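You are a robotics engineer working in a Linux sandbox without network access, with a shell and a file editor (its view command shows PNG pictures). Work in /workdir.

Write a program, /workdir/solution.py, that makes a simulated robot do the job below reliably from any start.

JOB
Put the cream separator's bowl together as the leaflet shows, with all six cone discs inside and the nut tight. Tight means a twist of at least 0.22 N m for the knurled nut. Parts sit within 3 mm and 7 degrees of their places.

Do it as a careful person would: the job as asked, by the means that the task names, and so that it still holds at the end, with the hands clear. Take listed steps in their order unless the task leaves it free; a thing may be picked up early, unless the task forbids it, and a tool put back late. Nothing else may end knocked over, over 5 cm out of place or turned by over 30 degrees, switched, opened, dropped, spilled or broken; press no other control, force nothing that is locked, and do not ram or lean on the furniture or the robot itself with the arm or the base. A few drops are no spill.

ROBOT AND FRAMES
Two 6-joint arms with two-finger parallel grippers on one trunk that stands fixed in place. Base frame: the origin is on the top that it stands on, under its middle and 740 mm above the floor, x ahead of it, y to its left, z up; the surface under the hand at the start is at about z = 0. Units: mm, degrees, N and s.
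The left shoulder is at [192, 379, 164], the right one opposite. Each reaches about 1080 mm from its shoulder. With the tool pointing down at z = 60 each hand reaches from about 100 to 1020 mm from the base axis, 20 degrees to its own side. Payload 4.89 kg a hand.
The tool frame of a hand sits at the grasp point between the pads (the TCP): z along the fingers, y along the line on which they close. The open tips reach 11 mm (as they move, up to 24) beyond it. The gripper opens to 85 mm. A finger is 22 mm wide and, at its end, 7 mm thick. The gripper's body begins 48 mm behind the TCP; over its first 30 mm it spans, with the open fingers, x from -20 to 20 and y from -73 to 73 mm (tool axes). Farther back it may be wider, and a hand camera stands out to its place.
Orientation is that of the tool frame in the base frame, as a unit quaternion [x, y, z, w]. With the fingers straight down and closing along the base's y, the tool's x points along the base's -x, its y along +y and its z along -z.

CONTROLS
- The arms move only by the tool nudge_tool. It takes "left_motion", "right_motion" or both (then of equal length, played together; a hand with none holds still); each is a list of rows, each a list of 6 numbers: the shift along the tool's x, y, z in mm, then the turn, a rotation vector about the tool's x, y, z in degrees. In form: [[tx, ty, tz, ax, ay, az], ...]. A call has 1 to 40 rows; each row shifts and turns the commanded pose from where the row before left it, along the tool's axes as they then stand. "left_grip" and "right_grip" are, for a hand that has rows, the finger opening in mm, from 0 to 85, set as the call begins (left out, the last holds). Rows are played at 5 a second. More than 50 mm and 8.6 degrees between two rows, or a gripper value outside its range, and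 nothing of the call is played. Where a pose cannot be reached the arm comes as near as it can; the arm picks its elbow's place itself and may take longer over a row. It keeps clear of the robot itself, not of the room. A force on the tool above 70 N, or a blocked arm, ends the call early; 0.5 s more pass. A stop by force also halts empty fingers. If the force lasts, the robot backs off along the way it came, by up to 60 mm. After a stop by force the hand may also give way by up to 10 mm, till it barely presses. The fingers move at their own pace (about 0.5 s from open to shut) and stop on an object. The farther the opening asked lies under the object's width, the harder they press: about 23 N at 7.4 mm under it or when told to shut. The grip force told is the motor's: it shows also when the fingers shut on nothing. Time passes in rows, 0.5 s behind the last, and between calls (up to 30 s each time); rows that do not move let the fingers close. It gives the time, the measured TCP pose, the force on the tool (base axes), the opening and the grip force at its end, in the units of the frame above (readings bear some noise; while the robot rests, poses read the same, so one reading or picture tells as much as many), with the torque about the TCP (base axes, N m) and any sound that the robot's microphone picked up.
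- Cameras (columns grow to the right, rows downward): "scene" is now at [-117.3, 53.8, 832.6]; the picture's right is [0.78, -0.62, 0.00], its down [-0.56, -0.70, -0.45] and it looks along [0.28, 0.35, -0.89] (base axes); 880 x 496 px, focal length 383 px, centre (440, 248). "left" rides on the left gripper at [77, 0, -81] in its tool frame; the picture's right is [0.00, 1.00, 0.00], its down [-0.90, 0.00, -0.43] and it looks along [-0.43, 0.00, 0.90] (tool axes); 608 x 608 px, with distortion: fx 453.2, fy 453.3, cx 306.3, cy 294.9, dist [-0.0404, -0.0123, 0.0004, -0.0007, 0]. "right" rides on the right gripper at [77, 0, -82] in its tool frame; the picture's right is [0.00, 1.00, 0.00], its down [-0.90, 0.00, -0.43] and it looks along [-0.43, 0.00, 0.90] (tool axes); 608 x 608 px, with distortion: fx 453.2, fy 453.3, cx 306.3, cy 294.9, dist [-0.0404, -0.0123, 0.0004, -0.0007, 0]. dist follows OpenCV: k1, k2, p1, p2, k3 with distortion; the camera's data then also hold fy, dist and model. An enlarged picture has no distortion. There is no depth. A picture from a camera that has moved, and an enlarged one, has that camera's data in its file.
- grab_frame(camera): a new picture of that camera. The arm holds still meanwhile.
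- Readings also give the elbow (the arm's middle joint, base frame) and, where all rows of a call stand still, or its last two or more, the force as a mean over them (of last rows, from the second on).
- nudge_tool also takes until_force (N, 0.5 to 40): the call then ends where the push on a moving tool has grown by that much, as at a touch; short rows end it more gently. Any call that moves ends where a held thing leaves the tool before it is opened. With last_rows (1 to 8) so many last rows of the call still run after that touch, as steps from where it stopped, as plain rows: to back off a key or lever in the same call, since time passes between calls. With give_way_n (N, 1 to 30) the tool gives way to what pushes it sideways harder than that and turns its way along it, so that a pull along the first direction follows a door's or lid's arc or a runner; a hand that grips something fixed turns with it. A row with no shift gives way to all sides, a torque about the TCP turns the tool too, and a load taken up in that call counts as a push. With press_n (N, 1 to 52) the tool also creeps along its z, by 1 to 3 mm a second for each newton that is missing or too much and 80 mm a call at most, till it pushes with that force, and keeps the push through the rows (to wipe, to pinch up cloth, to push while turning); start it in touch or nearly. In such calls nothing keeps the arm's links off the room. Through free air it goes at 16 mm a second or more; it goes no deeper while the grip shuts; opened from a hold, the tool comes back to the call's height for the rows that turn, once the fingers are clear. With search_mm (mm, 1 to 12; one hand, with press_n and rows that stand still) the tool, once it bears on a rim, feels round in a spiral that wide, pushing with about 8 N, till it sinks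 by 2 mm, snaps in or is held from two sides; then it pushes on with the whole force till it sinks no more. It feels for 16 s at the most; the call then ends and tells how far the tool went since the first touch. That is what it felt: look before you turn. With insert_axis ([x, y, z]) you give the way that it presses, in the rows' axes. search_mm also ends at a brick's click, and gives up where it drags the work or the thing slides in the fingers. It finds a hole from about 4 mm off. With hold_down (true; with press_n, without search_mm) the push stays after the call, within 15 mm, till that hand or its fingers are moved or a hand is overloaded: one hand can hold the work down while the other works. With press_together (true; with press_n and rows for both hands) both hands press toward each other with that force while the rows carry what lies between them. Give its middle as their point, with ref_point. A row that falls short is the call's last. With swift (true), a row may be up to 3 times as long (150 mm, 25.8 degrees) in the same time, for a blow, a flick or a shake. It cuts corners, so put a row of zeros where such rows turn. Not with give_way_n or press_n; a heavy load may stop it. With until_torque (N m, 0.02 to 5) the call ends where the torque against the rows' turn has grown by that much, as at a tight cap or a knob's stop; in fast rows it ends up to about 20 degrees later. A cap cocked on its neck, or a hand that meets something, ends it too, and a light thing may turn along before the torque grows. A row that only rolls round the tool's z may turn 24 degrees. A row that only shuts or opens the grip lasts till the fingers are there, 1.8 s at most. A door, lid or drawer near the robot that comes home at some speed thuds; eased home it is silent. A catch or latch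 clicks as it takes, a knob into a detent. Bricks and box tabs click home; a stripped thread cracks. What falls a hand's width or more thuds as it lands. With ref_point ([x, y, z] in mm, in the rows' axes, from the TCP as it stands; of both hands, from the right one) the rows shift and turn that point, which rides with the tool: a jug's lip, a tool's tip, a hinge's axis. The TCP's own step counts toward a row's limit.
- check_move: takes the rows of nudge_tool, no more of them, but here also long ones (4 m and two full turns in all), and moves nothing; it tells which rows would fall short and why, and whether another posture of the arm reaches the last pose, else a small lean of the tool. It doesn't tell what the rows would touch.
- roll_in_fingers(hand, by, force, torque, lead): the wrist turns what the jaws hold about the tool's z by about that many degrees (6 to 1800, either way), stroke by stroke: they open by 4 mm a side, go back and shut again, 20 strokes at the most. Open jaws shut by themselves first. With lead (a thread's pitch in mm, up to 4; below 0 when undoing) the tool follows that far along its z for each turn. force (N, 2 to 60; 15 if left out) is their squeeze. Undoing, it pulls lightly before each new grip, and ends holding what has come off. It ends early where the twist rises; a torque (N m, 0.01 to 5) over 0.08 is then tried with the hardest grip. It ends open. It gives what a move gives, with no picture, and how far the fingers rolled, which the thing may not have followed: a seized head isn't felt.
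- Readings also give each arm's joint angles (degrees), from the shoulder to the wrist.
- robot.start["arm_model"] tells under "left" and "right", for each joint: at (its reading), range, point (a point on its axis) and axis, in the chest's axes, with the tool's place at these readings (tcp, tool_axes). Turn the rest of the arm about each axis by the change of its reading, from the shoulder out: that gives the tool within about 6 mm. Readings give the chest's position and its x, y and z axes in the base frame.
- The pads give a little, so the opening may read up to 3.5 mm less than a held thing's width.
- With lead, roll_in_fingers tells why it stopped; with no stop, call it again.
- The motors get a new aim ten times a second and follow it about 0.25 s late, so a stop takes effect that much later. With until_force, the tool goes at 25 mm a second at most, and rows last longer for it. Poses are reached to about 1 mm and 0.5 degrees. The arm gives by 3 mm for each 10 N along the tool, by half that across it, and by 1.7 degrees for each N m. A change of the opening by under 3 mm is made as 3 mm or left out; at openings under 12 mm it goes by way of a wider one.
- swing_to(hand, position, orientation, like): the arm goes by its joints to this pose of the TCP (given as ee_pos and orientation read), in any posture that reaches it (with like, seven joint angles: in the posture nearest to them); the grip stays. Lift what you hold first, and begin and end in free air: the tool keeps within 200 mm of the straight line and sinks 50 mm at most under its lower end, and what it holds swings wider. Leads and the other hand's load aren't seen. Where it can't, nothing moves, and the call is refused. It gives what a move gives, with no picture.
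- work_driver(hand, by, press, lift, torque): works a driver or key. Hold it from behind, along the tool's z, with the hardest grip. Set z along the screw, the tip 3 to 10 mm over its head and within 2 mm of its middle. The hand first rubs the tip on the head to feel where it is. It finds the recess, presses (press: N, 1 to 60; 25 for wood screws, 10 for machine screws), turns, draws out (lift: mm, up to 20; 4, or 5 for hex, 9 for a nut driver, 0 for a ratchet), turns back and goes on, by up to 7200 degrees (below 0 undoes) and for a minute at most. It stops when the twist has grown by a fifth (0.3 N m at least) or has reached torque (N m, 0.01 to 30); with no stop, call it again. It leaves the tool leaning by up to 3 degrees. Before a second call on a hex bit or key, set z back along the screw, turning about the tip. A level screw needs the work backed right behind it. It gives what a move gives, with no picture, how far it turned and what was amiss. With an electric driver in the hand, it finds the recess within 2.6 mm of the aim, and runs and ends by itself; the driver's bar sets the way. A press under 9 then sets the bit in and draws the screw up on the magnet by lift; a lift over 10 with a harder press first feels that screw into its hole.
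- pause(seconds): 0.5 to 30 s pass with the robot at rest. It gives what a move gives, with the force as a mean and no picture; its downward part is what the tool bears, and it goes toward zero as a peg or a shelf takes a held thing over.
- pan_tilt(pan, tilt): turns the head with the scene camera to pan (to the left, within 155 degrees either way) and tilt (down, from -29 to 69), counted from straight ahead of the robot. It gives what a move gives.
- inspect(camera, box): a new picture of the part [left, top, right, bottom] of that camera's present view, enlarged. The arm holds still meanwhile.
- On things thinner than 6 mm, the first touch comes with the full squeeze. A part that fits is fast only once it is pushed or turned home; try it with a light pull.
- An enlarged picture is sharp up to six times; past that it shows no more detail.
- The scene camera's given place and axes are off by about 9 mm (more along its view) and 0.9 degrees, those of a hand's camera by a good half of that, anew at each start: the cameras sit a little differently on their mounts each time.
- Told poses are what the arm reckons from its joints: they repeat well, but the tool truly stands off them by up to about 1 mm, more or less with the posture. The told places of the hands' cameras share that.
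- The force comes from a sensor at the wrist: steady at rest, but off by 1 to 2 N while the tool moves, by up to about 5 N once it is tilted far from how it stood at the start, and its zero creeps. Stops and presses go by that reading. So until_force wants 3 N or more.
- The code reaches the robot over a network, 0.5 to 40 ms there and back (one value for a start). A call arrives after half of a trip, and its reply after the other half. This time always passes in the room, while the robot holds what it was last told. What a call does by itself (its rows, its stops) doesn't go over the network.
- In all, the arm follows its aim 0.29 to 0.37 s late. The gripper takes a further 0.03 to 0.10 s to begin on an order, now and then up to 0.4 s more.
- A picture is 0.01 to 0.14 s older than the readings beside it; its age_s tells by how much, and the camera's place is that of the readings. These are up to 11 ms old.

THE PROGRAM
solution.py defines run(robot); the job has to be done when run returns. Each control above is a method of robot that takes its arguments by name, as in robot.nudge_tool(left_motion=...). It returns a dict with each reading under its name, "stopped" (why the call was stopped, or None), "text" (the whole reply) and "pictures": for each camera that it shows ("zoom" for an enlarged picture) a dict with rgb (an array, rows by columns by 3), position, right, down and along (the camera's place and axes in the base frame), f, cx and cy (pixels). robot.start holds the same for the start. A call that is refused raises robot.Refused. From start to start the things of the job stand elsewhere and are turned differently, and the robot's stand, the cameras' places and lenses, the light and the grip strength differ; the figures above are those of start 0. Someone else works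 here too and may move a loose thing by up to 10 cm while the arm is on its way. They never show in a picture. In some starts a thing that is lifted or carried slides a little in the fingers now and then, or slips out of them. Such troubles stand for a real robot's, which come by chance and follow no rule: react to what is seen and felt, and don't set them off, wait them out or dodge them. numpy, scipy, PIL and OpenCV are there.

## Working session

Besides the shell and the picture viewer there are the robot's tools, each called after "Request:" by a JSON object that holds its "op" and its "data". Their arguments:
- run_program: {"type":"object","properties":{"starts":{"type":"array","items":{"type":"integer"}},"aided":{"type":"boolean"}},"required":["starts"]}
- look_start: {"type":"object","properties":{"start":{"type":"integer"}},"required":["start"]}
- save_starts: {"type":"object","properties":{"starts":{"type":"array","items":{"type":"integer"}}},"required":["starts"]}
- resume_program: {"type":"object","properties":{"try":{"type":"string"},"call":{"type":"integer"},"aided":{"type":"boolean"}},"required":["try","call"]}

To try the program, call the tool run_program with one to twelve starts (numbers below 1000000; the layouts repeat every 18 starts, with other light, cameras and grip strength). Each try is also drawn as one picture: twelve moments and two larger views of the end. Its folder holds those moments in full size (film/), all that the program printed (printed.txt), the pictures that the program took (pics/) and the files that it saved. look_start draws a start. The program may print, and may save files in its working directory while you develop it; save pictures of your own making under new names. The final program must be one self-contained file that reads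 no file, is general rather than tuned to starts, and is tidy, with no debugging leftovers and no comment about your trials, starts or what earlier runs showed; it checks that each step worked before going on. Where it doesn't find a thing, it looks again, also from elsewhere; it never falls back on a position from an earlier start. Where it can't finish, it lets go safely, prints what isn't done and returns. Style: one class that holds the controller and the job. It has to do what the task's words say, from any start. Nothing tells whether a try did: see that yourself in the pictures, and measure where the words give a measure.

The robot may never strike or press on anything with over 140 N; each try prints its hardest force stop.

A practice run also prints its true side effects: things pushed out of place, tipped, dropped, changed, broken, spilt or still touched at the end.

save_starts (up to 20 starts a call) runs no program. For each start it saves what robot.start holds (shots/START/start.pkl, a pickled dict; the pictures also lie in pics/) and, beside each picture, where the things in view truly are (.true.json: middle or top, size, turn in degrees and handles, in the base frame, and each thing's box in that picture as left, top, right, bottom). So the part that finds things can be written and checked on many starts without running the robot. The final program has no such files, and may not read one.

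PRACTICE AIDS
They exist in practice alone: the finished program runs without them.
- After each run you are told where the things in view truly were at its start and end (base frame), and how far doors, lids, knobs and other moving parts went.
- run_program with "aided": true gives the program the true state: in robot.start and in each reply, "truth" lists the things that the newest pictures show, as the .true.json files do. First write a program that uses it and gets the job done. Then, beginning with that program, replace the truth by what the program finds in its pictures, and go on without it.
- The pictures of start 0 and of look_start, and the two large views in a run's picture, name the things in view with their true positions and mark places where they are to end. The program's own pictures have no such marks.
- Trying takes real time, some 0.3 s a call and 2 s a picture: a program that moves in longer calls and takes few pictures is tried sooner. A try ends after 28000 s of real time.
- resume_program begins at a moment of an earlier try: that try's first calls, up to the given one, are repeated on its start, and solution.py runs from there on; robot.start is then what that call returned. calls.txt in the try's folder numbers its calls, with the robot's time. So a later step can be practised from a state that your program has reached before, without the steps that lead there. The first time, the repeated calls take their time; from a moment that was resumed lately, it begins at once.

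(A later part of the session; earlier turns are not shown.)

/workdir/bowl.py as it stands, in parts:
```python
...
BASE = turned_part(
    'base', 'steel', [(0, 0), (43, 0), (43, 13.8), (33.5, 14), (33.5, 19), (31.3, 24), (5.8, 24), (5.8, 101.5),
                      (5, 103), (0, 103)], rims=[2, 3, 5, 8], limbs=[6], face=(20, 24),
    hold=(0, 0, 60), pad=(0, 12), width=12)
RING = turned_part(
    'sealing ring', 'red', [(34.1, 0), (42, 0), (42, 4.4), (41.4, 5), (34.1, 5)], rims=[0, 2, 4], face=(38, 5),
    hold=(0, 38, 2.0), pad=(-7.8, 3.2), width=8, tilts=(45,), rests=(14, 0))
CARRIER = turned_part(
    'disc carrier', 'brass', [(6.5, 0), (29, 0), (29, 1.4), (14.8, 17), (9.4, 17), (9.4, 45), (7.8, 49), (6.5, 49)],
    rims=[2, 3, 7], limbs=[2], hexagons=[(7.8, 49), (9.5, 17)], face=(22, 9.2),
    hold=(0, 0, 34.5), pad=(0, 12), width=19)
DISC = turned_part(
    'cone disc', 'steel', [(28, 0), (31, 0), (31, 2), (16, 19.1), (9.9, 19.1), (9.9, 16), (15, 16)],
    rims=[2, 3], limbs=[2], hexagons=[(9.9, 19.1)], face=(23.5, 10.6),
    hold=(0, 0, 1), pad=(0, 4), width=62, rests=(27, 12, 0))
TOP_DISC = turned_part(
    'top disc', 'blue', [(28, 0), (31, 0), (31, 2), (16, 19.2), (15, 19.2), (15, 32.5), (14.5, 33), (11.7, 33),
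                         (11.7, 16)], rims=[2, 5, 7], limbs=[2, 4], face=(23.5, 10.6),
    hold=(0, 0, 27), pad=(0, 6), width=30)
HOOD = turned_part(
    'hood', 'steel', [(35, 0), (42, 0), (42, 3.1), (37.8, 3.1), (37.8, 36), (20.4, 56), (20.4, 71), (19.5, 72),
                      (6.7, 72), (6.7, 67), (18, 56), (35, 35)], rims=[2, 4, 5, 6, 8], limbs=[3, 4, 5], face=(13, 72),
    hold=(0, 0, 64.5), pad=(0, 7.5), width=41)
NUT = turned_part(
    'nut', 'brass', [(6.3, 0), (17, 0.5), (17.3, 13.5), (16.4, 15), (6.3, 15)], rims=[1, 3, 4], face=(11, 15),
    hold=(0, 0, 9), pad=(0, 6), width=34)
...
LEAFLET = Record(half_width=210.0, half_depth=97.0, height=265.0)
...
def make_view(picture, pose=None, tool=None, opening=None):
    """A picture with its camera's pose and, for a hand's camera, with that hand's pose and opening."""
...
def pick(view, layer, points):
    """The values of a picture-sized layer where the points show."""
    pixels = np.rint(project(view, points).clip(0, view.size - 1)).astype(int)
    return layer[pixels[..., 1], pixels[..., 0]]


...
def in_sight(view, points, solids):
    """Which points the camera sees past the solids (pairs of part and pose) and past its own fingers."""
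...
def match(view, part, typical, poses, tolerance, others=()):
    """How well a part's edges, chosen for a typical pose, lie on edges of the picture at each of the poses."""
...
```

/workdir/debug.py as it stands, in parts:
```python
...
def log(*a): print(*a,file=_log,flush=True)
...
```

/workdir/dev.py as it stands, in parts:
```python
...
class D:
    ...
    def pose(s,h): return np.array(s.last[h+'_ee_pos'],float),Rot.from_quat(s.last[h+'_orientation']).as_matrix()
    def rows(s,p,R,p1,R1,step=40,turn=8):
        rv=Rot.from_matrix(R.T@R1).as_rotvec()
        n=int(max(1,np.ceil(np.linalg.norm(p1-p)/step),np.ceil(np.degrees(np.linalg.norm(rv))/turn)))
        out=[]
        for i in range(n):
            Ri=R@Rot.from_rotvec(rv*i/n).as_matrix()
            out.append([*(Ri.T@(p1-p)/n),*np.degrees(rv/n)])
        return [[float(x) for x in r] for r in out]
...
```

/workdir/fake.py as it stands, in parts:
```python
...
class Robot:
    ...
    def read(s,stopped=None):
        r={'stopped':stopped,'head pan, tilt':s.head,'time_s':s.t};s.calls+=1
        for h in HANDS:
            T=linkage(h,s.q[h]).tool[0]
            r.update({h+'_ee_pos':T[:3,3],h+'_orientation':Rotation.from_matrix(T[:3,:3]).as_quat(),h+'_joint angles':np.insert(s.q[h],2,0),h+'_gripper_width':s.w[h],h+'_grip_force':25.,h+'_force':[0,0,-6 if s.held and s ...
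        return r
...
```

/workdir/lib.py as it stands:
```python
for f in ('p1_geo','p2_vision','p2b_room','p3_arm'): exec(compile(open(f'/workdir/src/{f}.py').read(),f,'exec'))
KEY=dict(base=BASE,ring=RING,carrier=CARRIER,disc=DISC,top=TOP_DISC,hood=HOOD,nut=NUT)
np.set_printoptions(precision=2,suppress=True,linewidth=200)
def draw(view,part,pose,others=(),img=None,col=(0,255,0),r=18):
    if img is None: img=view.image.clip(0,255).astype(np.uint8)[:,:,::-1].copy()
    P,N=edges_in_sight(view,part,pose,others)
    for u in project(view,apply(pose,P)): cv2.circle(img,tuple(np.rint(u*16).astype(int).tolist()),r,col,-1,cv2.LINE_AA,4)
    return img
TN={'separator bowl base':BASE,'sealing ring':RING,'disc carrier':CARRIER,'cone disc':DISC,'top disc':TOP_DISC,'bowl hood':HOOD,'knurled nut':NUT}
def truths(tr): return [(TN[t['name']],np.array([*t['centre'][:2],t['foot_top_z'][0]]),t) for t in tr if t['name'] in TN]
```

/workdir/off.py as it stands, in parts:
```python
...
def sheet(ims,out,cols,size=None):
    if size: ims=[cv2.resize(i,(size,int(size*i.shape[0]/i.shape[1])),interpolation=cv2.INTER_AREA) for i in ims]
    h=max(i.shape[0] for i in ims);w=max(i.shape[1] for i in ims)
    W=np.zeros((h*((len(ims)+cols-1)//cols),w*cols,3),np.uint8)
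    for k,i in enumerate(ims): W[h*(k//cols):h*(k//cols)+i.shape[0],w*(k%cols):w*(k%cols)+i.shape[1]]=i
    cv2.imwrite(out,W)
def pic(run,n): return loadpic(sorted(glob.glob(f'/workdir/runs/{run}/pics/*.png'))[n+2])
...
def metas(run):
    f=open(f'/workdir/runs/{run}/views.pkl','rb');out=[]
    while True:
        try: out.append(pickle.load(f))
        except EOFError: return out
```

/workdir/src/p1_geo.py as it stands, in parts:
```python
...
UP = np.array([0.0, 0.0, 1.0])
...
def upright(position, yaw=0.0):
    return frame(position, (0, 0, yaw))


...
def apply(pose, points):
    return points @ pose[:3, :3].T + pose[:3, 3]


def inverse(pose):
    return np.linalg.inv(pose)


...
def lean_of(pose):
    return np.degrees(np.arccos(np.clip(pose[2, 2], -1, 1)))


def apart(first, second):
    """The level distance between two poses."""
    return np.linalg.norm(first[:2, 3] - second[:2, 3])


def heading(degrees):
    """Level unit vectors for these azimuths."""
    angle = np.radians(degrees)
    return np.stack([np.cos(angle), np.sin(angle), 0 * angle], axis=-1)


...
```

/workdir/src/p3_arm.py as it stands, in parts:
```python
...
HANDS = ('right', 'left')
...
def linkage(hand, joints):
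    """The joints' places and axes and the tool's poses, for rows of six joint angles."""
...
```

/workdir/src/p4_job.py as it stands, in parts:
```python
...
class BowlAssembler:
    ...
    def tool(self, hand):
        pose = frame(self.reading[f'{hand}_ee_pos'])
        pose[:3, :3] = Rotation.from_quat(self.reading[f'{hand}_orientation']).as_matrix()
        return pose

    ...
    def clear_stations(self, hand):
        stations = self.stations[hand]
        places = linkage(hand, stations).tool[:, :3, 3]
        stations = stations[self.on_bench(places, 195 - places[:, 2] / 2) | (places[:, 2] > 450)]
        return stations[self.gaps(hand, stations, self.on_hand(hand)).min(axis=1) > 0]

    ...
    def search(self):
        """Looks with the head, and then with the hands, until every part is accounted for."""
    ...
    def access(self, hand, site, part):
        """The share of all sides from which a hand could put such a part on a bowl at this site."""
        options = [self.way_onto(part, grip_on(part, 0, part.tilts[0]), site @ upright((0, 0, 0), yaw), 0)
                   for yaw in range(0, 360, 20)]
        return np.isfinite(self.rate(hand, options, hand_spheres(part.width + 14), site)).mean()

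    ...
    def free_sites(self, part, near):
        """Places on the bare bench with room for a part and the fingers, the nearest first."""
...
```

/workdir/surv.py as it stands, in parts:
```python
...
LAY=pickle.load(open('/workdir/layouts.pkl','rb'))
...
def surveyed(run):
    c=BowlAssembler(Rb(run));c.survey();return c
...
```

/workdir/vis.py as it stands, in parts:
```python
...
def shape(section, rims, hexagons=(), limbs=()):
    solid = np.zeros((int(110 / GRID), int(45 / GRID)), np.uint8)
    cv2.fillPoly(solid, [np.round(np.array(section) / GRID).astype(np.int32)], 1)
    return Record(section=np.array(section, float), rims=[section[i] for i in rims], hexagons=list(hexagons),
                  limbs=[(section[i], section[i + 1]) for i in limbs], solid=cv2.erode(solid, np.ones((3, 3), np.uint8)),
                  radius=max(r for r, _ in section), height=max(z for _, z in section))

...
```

```bash
cd /workdir; cat > ed.py <<'E'
import glob
def rep(old,new,count=1):
    hits=[(p,open(p).read()) for p in sorted(glob.glob('/workdir/src/p*.py')) if old in open(p).read()]
    n=sum(s.count(old) for _,s in hits)
    assert n==count,(n,old[:90])
    for p,s in hits: open(p,'w').write(s.replace(old,new))
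E
python3 - <<'E'
from ed import rep
rep("LEAFLET = Record(half_width=210.0, half_depth=97.0, height=265.0)","LEAFLET = Record(half_width=210.0, half_depth=97.0, height=265.0, lean=np.radians(30))")
rep("""    across, depth, height = np.moveaxis(abs(apply(inverse(pose), points)), -1, 0)
    slope = np.arctan2(LEAFLET.half_depth, LEAFLET.height)
    face = (depth - LEAFLET.half_depth) * np.cos(slope) + height * np.sin(slope)
    return np.max([across - LEAFLET.half_width, face, height - LEAFLET.height], axis=0)
""","""    \"\"\"The gap to the leaflet: a board that leans back, along its pose's y, over its foot plate.\"\"\"
    across, depth, height = np.moveaxis(apply(inverse(pose), points), -1, 0)
    face = height * np.sin(LEAFLET.lean) - (depth + LEAFLET.half_depth) * np.cos(LEAFLET.lean)
    return np.max([abs(across) - LEAFLET.half_width, face, depth - LEAFLET.half_depth, height - LEAFLET.height], axis=0)
""")
E
python3 surv.py runs/030_* runs/028_* | cut -c1-70; python3 - <<'E'
from off import *
ims=[pic('030_start256',n)['rgb'][:,:,::-1] for n in (15,17,18,19)]
sheet(ims,'pics/l.png',4,400)
E
```

```text
030_start256 L 4 leaflet err [14. 11.] dyaw 3.2 [(46, 1151, 0), (136, 
030_start257 L 5 leaflet err [ 8.3 -3.1] dyaw 3.2 [(45, 1167, 1), (135
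030_start258 L 6 leaflet err [-28.7  -7. ] dyaw 3.5 [(45, 1099, 1), (1
030_start259 L 7 leaflet err [ 3.1 18.1] dyaw 1.2 [(45, 1134, 1), (135
030_start260 L 8 leaflet err [-10. -10.] dyaw 1.5 [(42, 1130, 1), (132
030_start264 L 12 leaflet err [-6.  2.] dyaw 0.9 [(45, 1088, 0), (135,
030_start268 L 16 leaflet err [-1.7 -2.1] dyaw 1.2 [(46, 1134, 1), (13
030_start269 L 17 leaflet err [-6. -6.] dyaw 1.7 [(44, 1086, 1), (134,
028_start217 L 1 leaflet err [-39.  -9.] dyaw 3.8 [(44, 1108, 1), (134
028_start219 L 3 leaflet err [-10.3   3. ] dyaw -0.5 [(1, 770, 1), (91
028_start220 L 4 leaflet err [-12.7 -17. ] dyaw -0.4 [(44, 1092, 1), (
028_start221 L 5 leaflet err [ 7.  14.9] dyaw 1.1 [(50, 1118, 1), (140
028_start222 L 6 leaflet err [ 7.6 -8.6] dyaw -0.2 [(45, 1139, 1), (13
028_start223 L 7 leaflet err [1.5 3. ] dyaw -0.3 [(44, 1153, 1), (134,
028_start224 L 8 leaflet err [ 5.1 -8.9] dyaw -0.6 [(44, 1148, 1), (13
028_start225 L 9 leaflet err [ 0.7 -7.3] dyaw -0.2 [(49, 1107, 0), (13
028_start228 L 12 leaflet err [  6. -14.] dyaw -0.1 [(45, 1128, 1), (1
028_start230 L 14 leaflet err [  9. -11.] dyaw -0.5 [(46, 1102, 1), (1
028_start232 L 16 leaflet err [-6.7 15. ] dyaw 0.2 [(45, 1171, 1), (13
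028_start233 L 17 leaflet err [-20.4   6. ] dyaw 0.0 [(45, 1052, 1), (
```

View /workdir/pics/l.png

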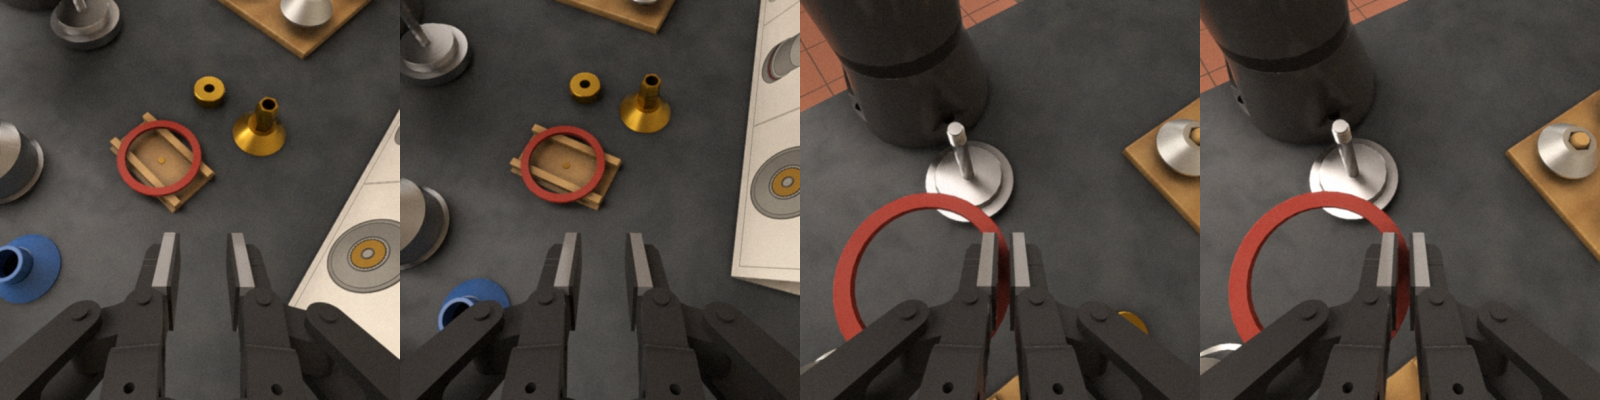

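```bash
cd /workdir; awk '/^STEP 2/{exit} /^MOUNT/{f=1} f' runs/030_start259/log.txt | grep -v "      fit\|scene\|pan_tilt\|PLAN" | cut -c1-190 | awk '!/^NOTE/ || $0!=last; /^NOTE/{last=$0}' | head -75; python3 - <<'E'
from off import *
last=None
for m in metas('030_start259')[:70]:
    for t in m['truth']:
        if t['name']=='sealing ring' and (t['centre'],t['tilt'])!=last: print(m['n'],t['centre'],t['tilt']);last=(t['centre'],t['tilt'])
E
```

```text
MOUNT [ 3.2 -0.7 -2.9] [-0.1, -0.03, 0.18]
  #30 t73.5 (12) r rows40  [290.4, 30.7, 192.4] [ 48.   4. 109. 113.  90.  92.] F [1.2, 0.7, 0.1] Tz 0.0 w 22.1 0.0  
  #31 t77.8 (5) r rows18  [239.8, -3.8, 150.4] [ 37.  -5. 153. 188.  68. 155.] F [0.4, 0.3, -0.5] Tz -0.01 w 22.1 0.1  
  #32 pic15 (1) right 
LOCATE sealing ring [247.3 120.2  14. ] lean 0.0 yaw 0.0 | err [ 0.3  0.2 -0.5] tilt 0 
  #33 t80.6 (3) r rows6  [279.9, 98.3, 74.9] [ 46.  24. 138. 204.  73. 162.] F [-0.1, 0.1, 0.2] Tz -0.04 w 21.8 0.1  
  #34 t82.8 (3) r rows1 {'until_force': 5} [279.6, 97.9, 38.5] [ 46.  31. 138. 212.  73. 162.] F [0.7, -0.2, 3.7] Tz 0.1 w 21.8 0.1  
  #35 t84.2 (3) r rows2  [280.5, 97.6, 38.9] [ 46.  32. 138. 212.  73. 162.] F [1.8, -1.0, 4.8] Tz -0.05 w 6.5 29.2  
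  #36 t86.3 (4) r rows7  [279.3, 97.6, 148.7] [ 46.  11. 136. 190.  73. 162.] F [0.8, 0.8, -0.4] Tz 0.02 w 0.0 24.1 row 7 (right hand): the held thing left the tool 
TROUBLE the sealing ring slipped out of the fingers | truth [('separator', [282.0, 254.0, 52.0], 0), ('cone disc', [345.0, 382.0, 36.0], 0), ('cone disc', [413.0, 450.0, 36.0], 0), ('cone di
  #37 t87.6 (2) r rows2  [279.3, 97.6, 148.6] [ 46.  11. 136. 190.  73. 162.] F [0.4, 0.9, -0.4] Tz -0.02 w 11.9 0.0  
  #38 t88.6 (1) r rows2  [279.4, 97.1, 190.7] [ 46.   4. 134. 181.  73. 162.] F [0.2, 0.2, -0.8] Tz -0.02 w 11.9 0.1  
STEP 1 sealing ring call 38
NOTE base(282,254,0)2.00 top(121,185,0)0.96 hood(135,15,0)0.91 seal(264,130,14)0.91 cone(343,384,27)0.87 nut(29,104,0)0.84 cone(414,313,27)0.82 cone(482,382,27)0.80 cone(558,457,27)0.76 disc
TAKE right sealing ring [263.8 130.5  14. ]
  #41 t95.3 (5) r rows6  [257.4, 2.1, 150.5] [ 35.  -3. 151. 187.  66. 154.] F [0.1, 0.6, -0.7] Tz -0.03 w 22.1 0.1  
  #42 pic17 (1) right 
LOCATE sealing ring [258.3 112.2  14. ] lean 0.0 yaw -0.0 | err [ 0.3  0.2 -0.5] tilt 0 
  #43 t98.5 (3) r rows7  [290.4, 90.1, 75.1] [ 44.  24. 138. 204.  71. 160.] F [0.2, 0.3, -0.5] Tz 0.0 w 22.1 0.0  
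  #44 t100.7 (2) r rows1 {'until_force': 5} [290.2, 89.8, 37.2] [ 44.  31. 138. 212.  71. 160.] F [0.2, 0.2, 0.4] Tz 0.01 w 22.1 0.0  
  #45 t101.9 (2) r rows2  [290.2, 89.8, 37.2] [ 44.  31. 138. 212.  72. 161.] F [0.6, 0.2, -0.3] Tz 0.02 w 6.5 28.6  
  #46 t103.9 (4) r rows7  [290.6, 89.2, 149.3] [ 44.  10. 137. 189.  72. 161.] F [0.4, 0.5, -1.4] Tz -0.02 w 6.5 28.9  
  #47 t106.7 (5) r rows40  [283.7, 109.4, 299.0] [ 46.  -5. 120. 153.  74. 142.] F [-0.1, -0.1, -0.2] Tz -0.02 w 0.0 24.4 row 11 (right hand): the held thing left the tool ['heard: thud']
TROUBLE the sealing ring slipped out of the fingers | truth [('separator', [282.0, 254.0, 52.0], 0), ('cone disc', [345.0, 382.0, 36.0], 0), ('cone disc', [413.0, 450.0, 36.0], 0), ('cone di
  #48 t108.0 (2) r rows2  [283.7, 109.4, 298.9] [ 46.  -5. 120. 153.  74. 142.] F [-0.1, -0.4, -0.3] Tz -0.01 w 11.9 0.0  
  #49 t109.0 (1) r rows2  [283.7, 109.4, 298.9] [ 46.  -5. 120. 153.  74. 142.] F [0.2, 0.0, -0.3] Tz 0.02 w 11.9 0.0  
STEP 1 sealing ring call 49
NOTE base(282,254,0)2.00 disc(162,337,0)1.00 top(121,185,0)0.96 hood(135,15,0)0.91 cone(343,384,27)0.87 nut(29,104,0)0.84 cone(414,313,27)0.82 cone(482,382,27)0.80 cone(558,457,27)0.76 cone(
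NOTE base(282,254,0)2.00 disc(162,337,0)1.00 top(121,185,0)0.96 hood(135,15,0)0.91 cone(343,384,27)0.87 nut(29,104,0)0.84 cone(414,313,27)0.82 cone(405,474,27)0.82 cone(482,382,27)0.80 cone(
NOTE base(282,254,0)2.00 disc(162,337,0)1.00 top(121,185,0)0.96 hood(135,15,0)0.91 cone(343,384,27)0.87 nut(29,104,0)0.84 cone(406,474,27)0.82 cone(414,313,27)0.82 cone(482,382,27)0.80 cone(
  #60 t135.0 (8) r rows19  [235.6, -67.4, 325.6] [ 44. -17. 107.  90.  90.  24.] F [0.9, 0.2, 0.1] Tz -0.02 w 11.9 0.0  
  #61 pic24 (2) right 
NOTE base(282,254,0)2.00 disc(162,337,0)1.00 hood(135,9,0)1.00 cone(414,312,27)1.00 cone(481,379,27)1.00 top(121,185,0)0.96 cone(343,384,27)0.87 nut(29,104,0)0.84 cone(406,474,27)0.82 cone(4
  #62 t165.2 (31) l rows40  [550.7, 66.4, 320.0] [  23.   14.   79.   92.   90. -112.] F [-0.3, 0.7, 0.7] Tz 0.01 w 85.3 0.1  
  #63 t166.2 (2) l rows2  [554.9, 61.1, 316.0] [  23.   14.   78.   92.   90. -117.] F [-0.7, 0.5, 0.6] Tz 0.01 w 85.3 0.0  
  #64 pic25 (1) left 
NOTE base(282,254,0)2.00 disc(162,337,0)1.00 hood(135,9,0)1.00 cone(414,312,27)1.00 cone(481,379,27)1.00 top(121,185,0)0.96 cone(343,384,27)0.87 nut(29,104,0)0.85 cone(406,474,27)0.82 cone(4
  #70 t184.0 (9) r rows25  [116.8, -114.1, 329.6] [  54.  -30.  114.   85.   90. -144.] F [1.0, 0.1, 0.4] Tz 0.0 w 11.9 0.1  
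  #71 pic29 (1) right 
  #73 t192.5 (6) l rows13  [608.1, 272.7, 378.7] [  1.   8.  77.  85.  90. -84.] F [-0.6, -0.3, 0.0] Tz -0.02 w 85.3 0.0  
  #74 pic31 (1) left 
  #75 t204.7 (13) l rows40  [282.4, 649.7, 389.1] [-71. -27. 104.  77.  90.  90.] F [0.5, 0.2, 0.7] Tz -0.01 w 85.3 0.1  
  #76 t207.1 (3) l rows9  [214.3, 650.6, 373.5] [-85. -34. 109.  75.  90. 124.] F [0.5, 0.0, 0.4] Tz -0.01 w 85.3 0.0  
  #77 pic32 (1) left 
  #78 t216.0 (9) l rows19  [-108.4, 622.4, 485.1] [-160.  -30.   90.   60.   90.    0.] F [-0.4, 0.3, 0.0] Tz -0.02 w 85.3 0.1  
  #79 t216.8 (2) l rows1  [-107.4, 623.1, 485.9] [-160.  -30.   90.   60.   90.   -0.] F [-0.3, -0.3, 0.7] Tz -0.03 w 85.3 0.1  
  #80 t224.5 (9) r rows35  [-6.6, 193.0, 354.2] [84. 15. 72. 87. 90. 79.] F [0.6, 0.0, 0.6] Tz 0.0 w 11.9 0.2  
  #81 pic33 (1) right 
NOTE base(282,254,0)2.00 disc(162,337,0)1.00 hood(135,9,0)1.00 cone(414,312,27)1.00 cone(481,379,27)1.00 top(115,169,0)1.00 nut(20,88,0)1.00 cone(343,384,27)0.87 cone(406,474,27)0.82 cone(47
  #82 t248.3 (25) r rows18  [118.8, -126.3, 186.9] [ 52. -30. 135. 106.  90.   0.] F [0.4, -0.3, 0.3] Tz 0.0 w 11.9 0.0  
  #83 t257.1 (10) l rows40  [536.2, 171.8, 368.7] [13.  4. 82. 86. 90. -0.] F [-0.1, 0.8, -0.1] Tz -0.02 w 85.3 0.0  
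  #84 t260.3 (4) l rows13  [379.6, -154.7, 310.2] [49. 21. 70. 91. 90. -1.] F [0.0, 0.0, 0.0] Tz -0.02 w 85.3 0.0  
  #85 t261.1 (1) l rows1  [381.1, -153.2, 310.4] [49. 21. 70. 91. 90. -1.] F [-0.2, 0.1, 1.2] Tz -0.02 w 85.3 0.3  
  #86 pic34 (1) left 
  #87 t267.4 (7) l rows12  [569.8, 160.5, 340.2] [ 13.   9.  82.  90.  90. -94.] F [0.0, 0.2, 0.3] Tz -0.03 w 85.3 0.1  
  #88 pic35 (1) left 
  #91 t277.0 (5) r rows7  [270.9, -131.2, 225.5] [ 32. -20. 124. 104.  90.   0.] F [-0.1, -0.6, 0.4] Tz 0.0 w 11.9 0.2  
  #92 t282.5 (6) l rows23  [22.6, -116.7, 368.4] [ 80.   4.  83.  87.  90. -61.] F [0.0, 0.1, 0.8] Tz -0.02 w 85.3 0.1  
  #93 pic38 (1) left 
TROUBLE the sealing ring is nowhere to be seen | truth [('separator', [282.0, 254.0, 52.0], 0), ('cone disc', [345.0, 382.0, 36.0], 0), ('cone disc', [413.0, 450.0, 36.0], 0), ('cone disc', 
  #94 t286.3 (4) r rows2  [270.6, -131.2, 225.5] [ 32. -20. 124. 104.  90.   0.] F [-0.1, -0.9, 0.7] Tz -0.01 w 11.9 0.0  
STEP 1 sealing ring call 94
  #101 t303.2 (8) l rows15  [181.6, -15.4, 333.7] [ 57.  -8. 100.  92.  90. -20.] F [-1.0, -0.2, 0.1] Tz -0.01 w 85.3 0.0  
  #102 pic42 (1) left 
TAKE right sealing ring [188.   44.8  14. ]
  #103 t310.5 (8) l rows16  [-1.7, 242.9, 709.3] [ 63. -13.  31.  18.  90.  -1.] F [0.0, -0.2, 0.3] Tz -0.02 w 85.3 0.1  
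  #104 t311.3 (1) l rows1  [-2.4, 242.0, 710.4] [ 65. -12.  30.  18.  90.   1.] F [0.5, 0.1, -0.2] Tz -0.03 w 85.3 0.1  
  #105 t316.4 (5) r rows22  [237.8, 163.0, 150.4] [58. 45. 55. 56. 84.  6.] F [1.3, 0.1, 1.3] Tz -0.1 w 22.1 0.0  
  #106 pic43 (1) right 
LOCATE sealing ring [179.2  39.   14. ] lean 0.0 yaw 0.1 | err [ -5.8 -10.   -8.5] tilt 146 
TROUBLE the right hand cannot get at the sealing ring | truth [('separator', [282.0, 254.0, 52.0], 0), ('cone disc', [345.0, 382.0, 36.0], 0), ('cone disc', [413.0, 450.0, 36.0], 0), ('cone 
  #107 t318.2 (2) r rows2  [238.0, 163.2, 190.3] [58. 44. 51. 51. 84.  6.] F [1.5, 0.3, 1.2] Tz -0.1 w 22.1 0.0  
STEP 1 sealing ring call 107
TAKE left sealing ring [179.2  39.   14. ]
CALIBRATE left
1 [247.0, 120.0, 17.0] 0
16 [258.0, 112.0, 17.0] 0
18 [185.0, 49.0, 25.0] 146
54 [383.0, 291.0, 130.0] 178
55 [282.0, 255.0, 17.0] 180
```

```bash
cd /workdir; cat > /tmp/d.py <<'E'
import re,glob,numpy as np
for d in sorted(glob.glob('runs/025_*')+glob.glob('runs/028_*')+glob.glob('runs/030_*')):
    out=[];first=False;t0=None
    for l in open(d+'/log.txt'):
        if l.startswith('TAKE'): part=l.split('[')[0].split(None,2)[2].strip();first=True;out.append(part.split()[0][:3])
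        m=re.match(r'LOAD moved \[([^\]]*)\] \[([^\]]*)\]',l)
        if m and first:
            a=np.array(m[1].split(),float);b=np.array(m[2].split(),float);first=False
            if abs(a[2])>1.6 or np.hypot(*b[:2])>4: out[-1]+=f'(dz{a[2]:.0f},{np.hypot(*b[:2]):.0f}°)'
        if 'left the tool' in l and l.startswith('  #'): out[-1]+='!OUT'+re.search(r'row (\d+)',l)[1]+'/'+re.search(r'rows(\d+)',l)[1]
    print(d[5:],' '.join(out).replace('con ','c '))
E
python3 /tmp/d.py
```

```text
025_start198 sea dis c c c c c c top hoo nut
025_start199 sea dis c c c c c c top hoo nut
025_start200 sea dis c c c c c c top hoo nut
025_start202 bas bas bas(dz1,17°) sea dis dis dis dis dis dis c c c c c c top hoo nut!OUT2/2
025_start208 sea(dz-3,5°) dis!OUT7/7 dis c c c c c c top hoo nut
025_start211 sea dis c c c c c c con
028_start217 sea dis c c con(dz8,3°) con(dz10,8°) c c top hoo nut!OUT5/7 nut
028_start219 sea dis c c con(dz5,2°) c c c top(dz2,1°) hoo nut!OUT15/34 nut
028_start220 bas sea dis c c c c c c top hoo nut
028_start221 sea dis(dz-6,0°) c c c c c c top!OUT9/15 top hoo nut
028_start222 
028_start223 
028_start224 bas(dz0,5°) sea dis c c c c c c top hoo nut
028_start225 sea dis c c c c c c top hoo(dz-2,1°) nut
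028_start228 
028_start230 sea dis dis c c c c c c top hoo nut
028_start232 bas(dz-2,0°) sea!OUT6/7 sea(dz-4,1°) dis dis c c c c c c top hoo nut
028_start233 bas(dz2,1°) sea sea sea(dz2,2°) sea!OUT7/7 sea sea sea(dz2,1°) sea(dz3,2°) sea sea sea sea!OUT7/7 sea!OUT34/34
030_start256 sea sea sea bas sea dis c c c c c c top hoo nut
030_start257 sea dis c c c c c c top top hoo nut
030_start258 sea dis c c c c c c top hoo nut nut
030_start259 sea!OUT7/7 sea!OUT11/40 sea sea dis c c c c c c top hoo nut!OUT7/7 nut nut!OUT30/40 nut!OUT3/32 nut
030_start260 bas(dz-0,4°) sea dis c con(dz-2,0°) con(dz-2,0°) con(dz-2,0°) c c top hoo nut(dz-2,0°)
030_start264 sea dis c c c c c c top hoo nut
030_start268 sea bas dis(dz-6,1°) c c c c c c top hoo(dz-6,0°) nut
030_start269 sea bas dis c c c c c c c con
```

```bash
cd /workdir; grep -B14 -A1 "^LOAD moved \[[^]]* \(8\|10\|9\|5\|4\|7\)\.[0-9]\] .*cone" runs/028_start217/log.txt runs/028_start219/log.txt | grep -v "   fit" | cut -d- -f3- | cut -c1-200 | head -50
```

```text
20. -30. 141. 111.  90.  69.] F [0.2, -0.3, -0.3] Tz 0.0 w 77.3 0.1  

17.2 | err [ -0.1   3.1 -12. ] tilt 0 dyaw -2.2
26. -22. 146. 119.  84.  56.] F [-0.2, 0.4, 0.3] Tz 0.01 w 77.3 0.1  
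26. -13. 152. 133.  85.  57.] F [0.2, 0.6, 0.5] Tz 0.01 w 77.3 0.0  
26. -13. 152. 133.  85.  57.] F [0.2, 1.1, 0.6] Tz 0.02 w 61.2 22.9  
26. -28. 140. 106.  85.  57.] F [-0.1, 0.4, -0.9] Tz 0.0 w 61.2 22.5  
10. 130. 120.  90.  10.] F [-0.1, 0.8, -0.2] Tz 0.0 w 61.2 22.5  

0.5  2.3] cone disc [378.5 199.5 133.4] lean 3.5 yaw -102.1 | err [ 1.9 -0.3 -4.1] tilt 8 dyaw -0.1

33.  -2. 144. 140.  83.  51.] F [-0.2, 0.8, 0.4] Tz 0.01 w 77.3 0.1  
33.  -2. 144. 140.  83.  51.] F [-0.2, 0.9, 0.7] Tz 0.01 w 60.0 23.0  
33. -17. 134. 115.  83.  51.] F [0.1, 0.5, -0.3] Tz 0.0 w 60.0 22.8  
10. 130. 120.  90.   2.] F [0.2, 0.3, -0.2] Tz 0.0 w 60.0 22.6  

40.0, 36.0], 0), ('knurled n', [103.0, 57.0, 8.0], 0), ('leaflet', [603.0, 153.0, 133.0], 0)]
13. 125. 112.  90.   2.] F [-0.1, -0.2, -1.1] Tz -0.01 w 60.0 22.7  

10. 130. 120.  90.   2.] F [-0.2, 0.2, 0.2] Tz 0.01 w 60.0 22.8  

2.4  9.8] [6.4 4.4 4.4] cone disc [376.8 191.5 135.8] lean 7.7 yaw -99.4 | err [ 1.6  1.  -0.8] tilt 7 dyaw 3.6



0.2, -0.1] Tz 0.02 w 77.7 0.0  


0.2] Tz 0.02 w 77.7 0.1  
0.3] Tz 0.03 w 77.7 0.1  
0.6] Tz 0.02 w 60.1 37.2  
0.8] Tz 0.0 w 60.1 36.5  
1.] F [0.2, 0.4, -0.9] Tz 0.01 w 59.6 35.7  

0. ] cone disc [266.5 186.1 130.9] lean 2.2 yaw 30.2 | err [-0.2 -0.2  0.5] tilt 2 dyaw 0.2
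```

```bash
cd /workdir; python3 - <<'E'
from off import *
ims=[]
for r,n in (('030_start256',15),('030_start259',15),('030_start259',18),('030_start259',43)):
    im=pic(r,n)['rgb'][:,:,::-1]
    m=[m for m in metas(r) if m['n']==n][0];t=[t for t in m['truth'] if t['name']=='sealing ring'][0]
    l=(np.array(t['centre'])-m['pose'][:3,3])@m['pose'][:3,:3];u=(l[:2]/l[2]*m['f']+m['centre']).astype(int)
    x0,y0=np.clip(u-130,0,np.array(im.shape[1::-1])-260);ims.append(cv2.resize(im[y0:y0+260,x0:x0+260],(400,400),interpolation=cv2.INTER_CUBIC))
sheet(ims,'pics/l.png',4)
E
```

```text
(no output)
```

View /workdir/pics/l.png

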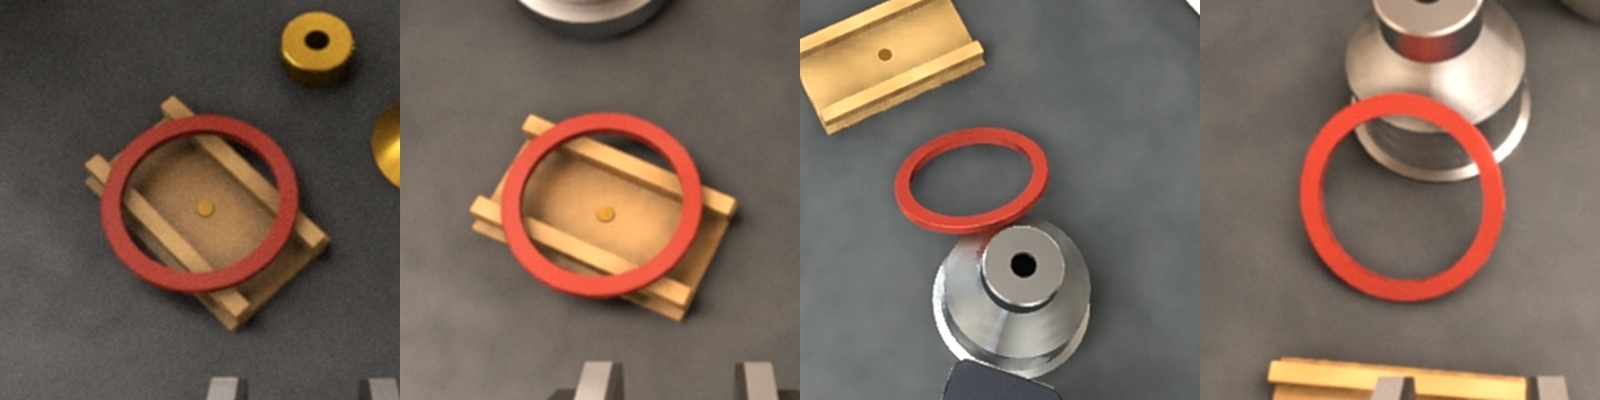

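```bash
cd /workdir; rm -f /tmp/survey*.pkl; cat > /tmp/e.py <<'E'
import sys;sys.path.insert(0,'/workdir')
from surv import *
import time
for L in range(18):
    b=[t for t in LAY[L] if t['name']=='separator bowl base'][0]
    print(L,b['centre'][:2],round(np.hypot(b['centre'][0]-60,b['centre'][1]-420)),end=' | ')
print()
c=surveyed('030_start269')
TN={'separator bowl base':BASE,'sealing ring':RING,'disc carrier':CARRIER,'cone disc':DISC,'top disc':TOP_DISC,'bowl hood':HOOD,'knurled nut':NUT}
c.things=[Record(part=TN[t['name']],pose=upright((*t['centre'][:2],TN[t['name']].rests[0])),score=2) for t in LAY[17] if t['name'] in TN and t['name']!='separator bowl base']
def setq(h,q): c.reading[h+'_joint angles']=np.insert(np.array(q,float),2,0);c.reading[h+'_gripper_width']=70
setq('right',[65,-32,135,103,90,0]);setq('left',[96,-12,30,18,90,0])
print('access map (right,left) for DISC');
for y in range(380,-261,-40):
    row=''
    for x in range(60,460,40):
        s=upright((x,y,0));free=any(apart(s,f)<1 for f in fs) if 'fs' in dir() else None
        if free is None: fs=c.free_sites(BASE,s);free=any(apart(s,f)<1 for f in fs)
        row+=' %s%d%d'%('*' if free else ' ',min(9,10*c.access('right',s,DISC)),min(9,10*c.access('left',s,DISC)))
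    print('%5d'%y,row)
for h in HANDS:
    st=c.clear_stations(h);print(h,len(st),'of',len(c.stations[h]))
st=c.clear_stations('right');P=linkage('right',st).tool[:,:3,3]
for q,p in zip(st,P):
    if p[1]<-150 or p[2]>450 or p[0]<0: print(q.round(),p.round())
E
python3 /tmp/e.py
```

```text
0 [309.0, 484.0] 257 | 1 [323.0, 203.0] 341 | 2 [108.0, 95.0] 329 | 3 [238.0, 136.0] 335 | 4 [140.0, 316.0] 131 | 5 [342.0, 220.0] 346 | 6 [311.0, 245.0] 306 | 7 [282.0, 254.0] 277 | 8 [200, 370] 149 | 9 [341.0, 196.0] 359 | 10 [273.0, 19.0] 454 | 11 [310.0, 240.0] 308 | 12 [290.0, 284.0] 267 | 13 [171.0, 162.0] 281 | 14 [315.0, 231.0] 317 | 15 [324.0, 227.0] 327 | 16 [232.0, 420.0] 172 | 17 [157.0, 283.0] 168 | 
access map (right,left) for DISC
  380   00 *00 *00 *00  10  60  30  23  14  24
  340  *00 *00 *00 *00  30  40  98  43  23  33
  300  *00 *00 *00 *10  90  70  55  33  34  23
  260  *10 *10 *40  80  60  66  99  33  34  43
  220   90  90  80  90  65  99  66  77  66  88
  180   70  90  88  99  66  66  99  99  89  09
  140   09  89  89  99  99  98  98  09  09  01
  100   02  78  98  99  99  99  09  08  01  00
   60   00  33  99  98  99  09  09  00  00  00
   20  *00  00  66  99  08  07  00  00  00  00
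  -20   00  00  11  03  05  00  00  00  00  00
  -60   00  00  99  01  00  00  00  00  00  00
 -100   20  12  11  00  00  00  00  00  00  00
 -140  *70  66  11  00  00  00  00  00  00  00
 -180  *07 *09 *45  00  00  00  00  00  00  00
 -220  *09 *09 *07 *02  00  00  00  00  00  00
 -260  *01 *01 *04 *05 *01  00  00  00  00  00
right 188 of 573
left 331 of 620
[95. 26. 61. 86. 90.  0.] [-131.  241.  330.]
[93. 25. 52. 78. 90.  0.] [-110.  237.  390.]
[93. 23. 70. 93. 90.  0.] [-113.  226.  293.]
[89. 45. 30. 74. 90.  0.] [-55. 359. 330.]
[91. 33. 47. 79. 90.  0.] [-86. 293. 351.]
[108.  -9.  93.  84.  90.   0.] [-198.  -58.  383.]
[85. 44. 36. 80. 90.  0.] [ -8. 371. 295.]
[88. 16. 68. 84. 90.  0.] [-48. 191. 372.]
[91. 26. 53. 79. 90.  0.] [-86. 250. 375.]
[87. 31. 66. 97. 90.  0.] [-37. 295. 238.]
[84. 15. 72. 87. 90.  0.] [ -7. 193. 354.]
[ 91.  23.  79. 102.  90.   0.] [-85. 228. 232.]
[108.  -9.  91.  82.  90.   0.] [-200.  -60.  395.]
[106.  -4. 114. 110.  90.   0.] [-187.  -36.  213.]
[107.  -9. 118. 109.  90.   0.] [-189.  -75.  215.]
[110. -11. 112. 102.  90.   0.] [-205.  -85.  261.]
[83.  6. 81. 87. 90.  0.] [ -4. 127. 363.]
[100.  26.  56.  82.  90.   0.] [-191.  220.  360.]
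```

```bash
cd /workdir; cp -r src old/src_030
python3 - <<'E'
from ed import rep
rep('''def cylinders_round(part, pose):
    """Standing cylinders (x, y, radius, top) that enclose a part."""
''','''def has_fallen(pose):
    return lean_of(pose) > 20


def middle_of(part, pose):
    return apply(pose, part.height / 2 * UP)


def heights_of(part, pose):
    """The heights of a part's lowest and highest points."""
    radii, along = part.section.T
    centres, spread = pose[2, 3] + along * pose[2, 2], radii * np.hypot(*pose[2, :2])
    return (centres - spread).min(), (centres + spread).max()


def cylinders_round(part, pose):
    """Standing cylinders (x, y, radius, top) that enclose a part."""
    if has_fallen(pose):
        return [(*middle_of(part, pose)[:2], np.hypot(part.radius, part.height / 2), heights_of(part, pose)[1])]
''')
rep("    if part.rests[0] == 0 or abs(height - part.rests[0]) > 3:\n        return []","    if part.rests[0] == 0 or abs(height - part.rests[0]) > 3 or has_fallen(pose):\n        return []")
rep('''def has_colour(view, part, pose):
    """Whether the picture could show the part's own colour where its face would be. Metal may mirror or glare."""
    points = apply(pose, part.face[0] * heading(np.arange(0, 360, 15)) + part.face[1] * UP)
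    seen = points[in_sight(view, points, [(part, pose)])]
    red, green, blue = np.median(pick(view, view.smooth, seen), axis=0) if len(seen) else np.zeros(3)
    return {'blue': blue > 1.25 * red, 'red': red > 1.9 * green, 'steel': 0.75 * blue < red < 2.0 * blue,
            'brass': 1.7 * blue < red < 1.9 * green or green > view.glare > blue}[part.colour]
''','''def could_be(view, part, colours):
    """Which of a picture's colours could be the part's. Metal may mirror or glare."""
    red, green, blue = np.moveaxis(colours, -1, 0)
    glaring = (green > view.glare) & (blue < view.glare)
    return {'blue': blue > 1.25 * red, 'red': red > 1.9 * green, 'steel': (0.75 * blue < red) & (red < 2.0 * blue),
            'brass': (1.7 * blue < red) & (red < 1.9 * green) | glaring}[part.colour]


def has_colour(view, part, pose):
    """Whether the picture shows the part's colour where its face would be."""
    points = apply(pose, part.face[0] * heading(np.arange(0, 360, 15)) + part.face[1] * UP)
    seen = points[in_sight(view, points, [(part, pose)])]
    return len(seen) > 0 and could_be(view, part, np.median(pick(view, view.smooth, seen), axis=0))
''')
E
cat > /tmp/f.py <<'E'
import sys;sys.path.insert(0,'/workdir')
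exec(open('/workdir/lib.py').read())
from off import pic,metas,sheet
import glob,os,pickle
cases=[]
for d in sorted(glob.glob('runs/029_*'))+['runs/030_start259']:
    run=os.path.basename(d)
    for m in metas(run):
        for t in m['truth']:
            if t['name'] in TN and 12<t['tilt']<(168 if TN[t['name']] in (RING,NUT) else 181) and t['centre'][2]<90:
                l=(np.array(t['centre'])-m['pose'][:3,3])@m['pose'][:3,:3];u=l[:2]/l[2]*m['f']+m['centre']
                if l[2]>0 and (u>30).all() and (u<2*m['centre']-30).all() and m['n']>3: cases.append((run,m['n'],t['name'],t['tilt'],u,l[2],m['tool'] is None))
pickle.dump(cases,open('/tmp/cases.pkl','wb'))
import collections
print(collections.Counter((c[0][-3:],c[2],c[3],c[6]) for c in cases))
seen=collections.Counter();ims=[]
for run,n,name,tilt,u,dist,head in cases:
    k=(run,name,tilt//4,head);seen[k]+=1
    if seen[k]>1: continue
    p=pic(run,n);v=make_view(p);r=int(60*v.f/dist)
    def crop(im): return cv2.resize(cv2.getRectSubPix(im,(2*r,2*r),tuple(map(float,u))),(130,130),interpolation=cv2.INTER_AREA)
    a=crop(v.image.clip(0,255).astype(np.uint8)[:,:,::-1].copy());cv2.putText(a,f'{name[:5]}{tilt}',(0,10),0,.4,(0,255,0))
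    b=crop(could_be(v,TN[name],v.smooth).astype(np.uint8)*255)
    ims.append(np.vstack([a,b[:,:,None].repeat(3,2)]))
sheet(ims,'pics/l.png',12)
E
python3 /tmp/f.py
```

```text
Counter({('259', 'knurled nut', 90, False): 28, ('259', 'sealing ring', 146, False): 16, ('249', 'top disc', 117, False): 15, ('259', 'knurled nut', 90, True): 14, ('234', 'top disc', 117, False): 12, ('235', 'knurled nut', 90, False): 10, ('235', 'top disc', 180, False): 9, ('239', 'disc carrier', 113, False): 9, ('244', 'disc carrier', 113, False): 9, ('249', 'knurled nut', 90, False): 9, ('235', 'disc carrier', 123, False): 7, ('236', 'top disc', 117, False): 7, ('239', 'cone disc', 14, False): 7, ('249', 'cone disc', 157, False): 7, ('235', 'cone disc', 46, False): 6, ('236', 'disc carrier', 113, False): 6, ('244', 'knurled nut', 104, False): 6, ('244', 'cone disc', 180, False): 6, ('234', 'cone disc', 172, False): 4, ('236', 'disc carrier', 141, False): 3, ('259', 'sealing ring', 146, True): 3, ('234', 'cone disc', 42, False): 2, ('234', 'cone disc', 44, False): 2, ('234', 'cone disc', 180, False): 2, ('234', 'cone disc', 48, False): 2, ('234', 'top disc', 116, False): 2, ('234', 'sealing ring', 19, False): 2, ('234', 'bowl hood', 14, False): 2, ('235', 'sealing ring', 25, False): 2, ('235', 'bowl hood', 29, False): 2, ('236', 'top disc', 94, False): 2, ('236', 'top disc', 118, False): 2, ('236', 'top disc', 116, False): 2, ('239', 'bowl hood', 129, False): 2, ('244', 'sealing ring', 19, False): 2, ('244', 'sealing ring', 13, False): 2, ('244', 'bowl hood', 48, False): 2, ('245', 'top disc', 117, False): 2, ('245', 'cone disc', 25, False): 2, ('245', 'disc carrier', 111, False): 2, ('249', 'sealing ring', 64, False): 2, ('249', 'sealing ring', 21, False): 2, ('234', 'cone disc', 180, True):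 1, ('234', 'cone disc', 48, True): 1, ('234', 'top disc', 116, True): 1, ('234', 'sealing ring', 19, True): 1, ('234', 'bowl hood', 14, True): 1, ('235', 'cone disc', 46, True): 1, ('235', 'disc carrier', 123, True): 1, ('235', 'top disc', 180, True): 1, ('235', 'bowl hood', 29, True): 1, ('235', 'knurled nut', 90, True): 1, ('239', 'cone disc', 14, True): 1, ('239', 'disc carrier', 113, True): 1, ('239', 'bowl hood', 129, True): 1, ('244', 'cone disc', 180, True): 1, ('244', 'sealing ring', 13, True): 1, ('249', 'cone disc', 157, True): 1, ('249', 'top disc', 117, True): 1, ('249', 'sealing ring', 21, True): 1, ('249', 'bowl hood', 90, True): 1, ('249', 'knurled nut', 90, True): 1})
```

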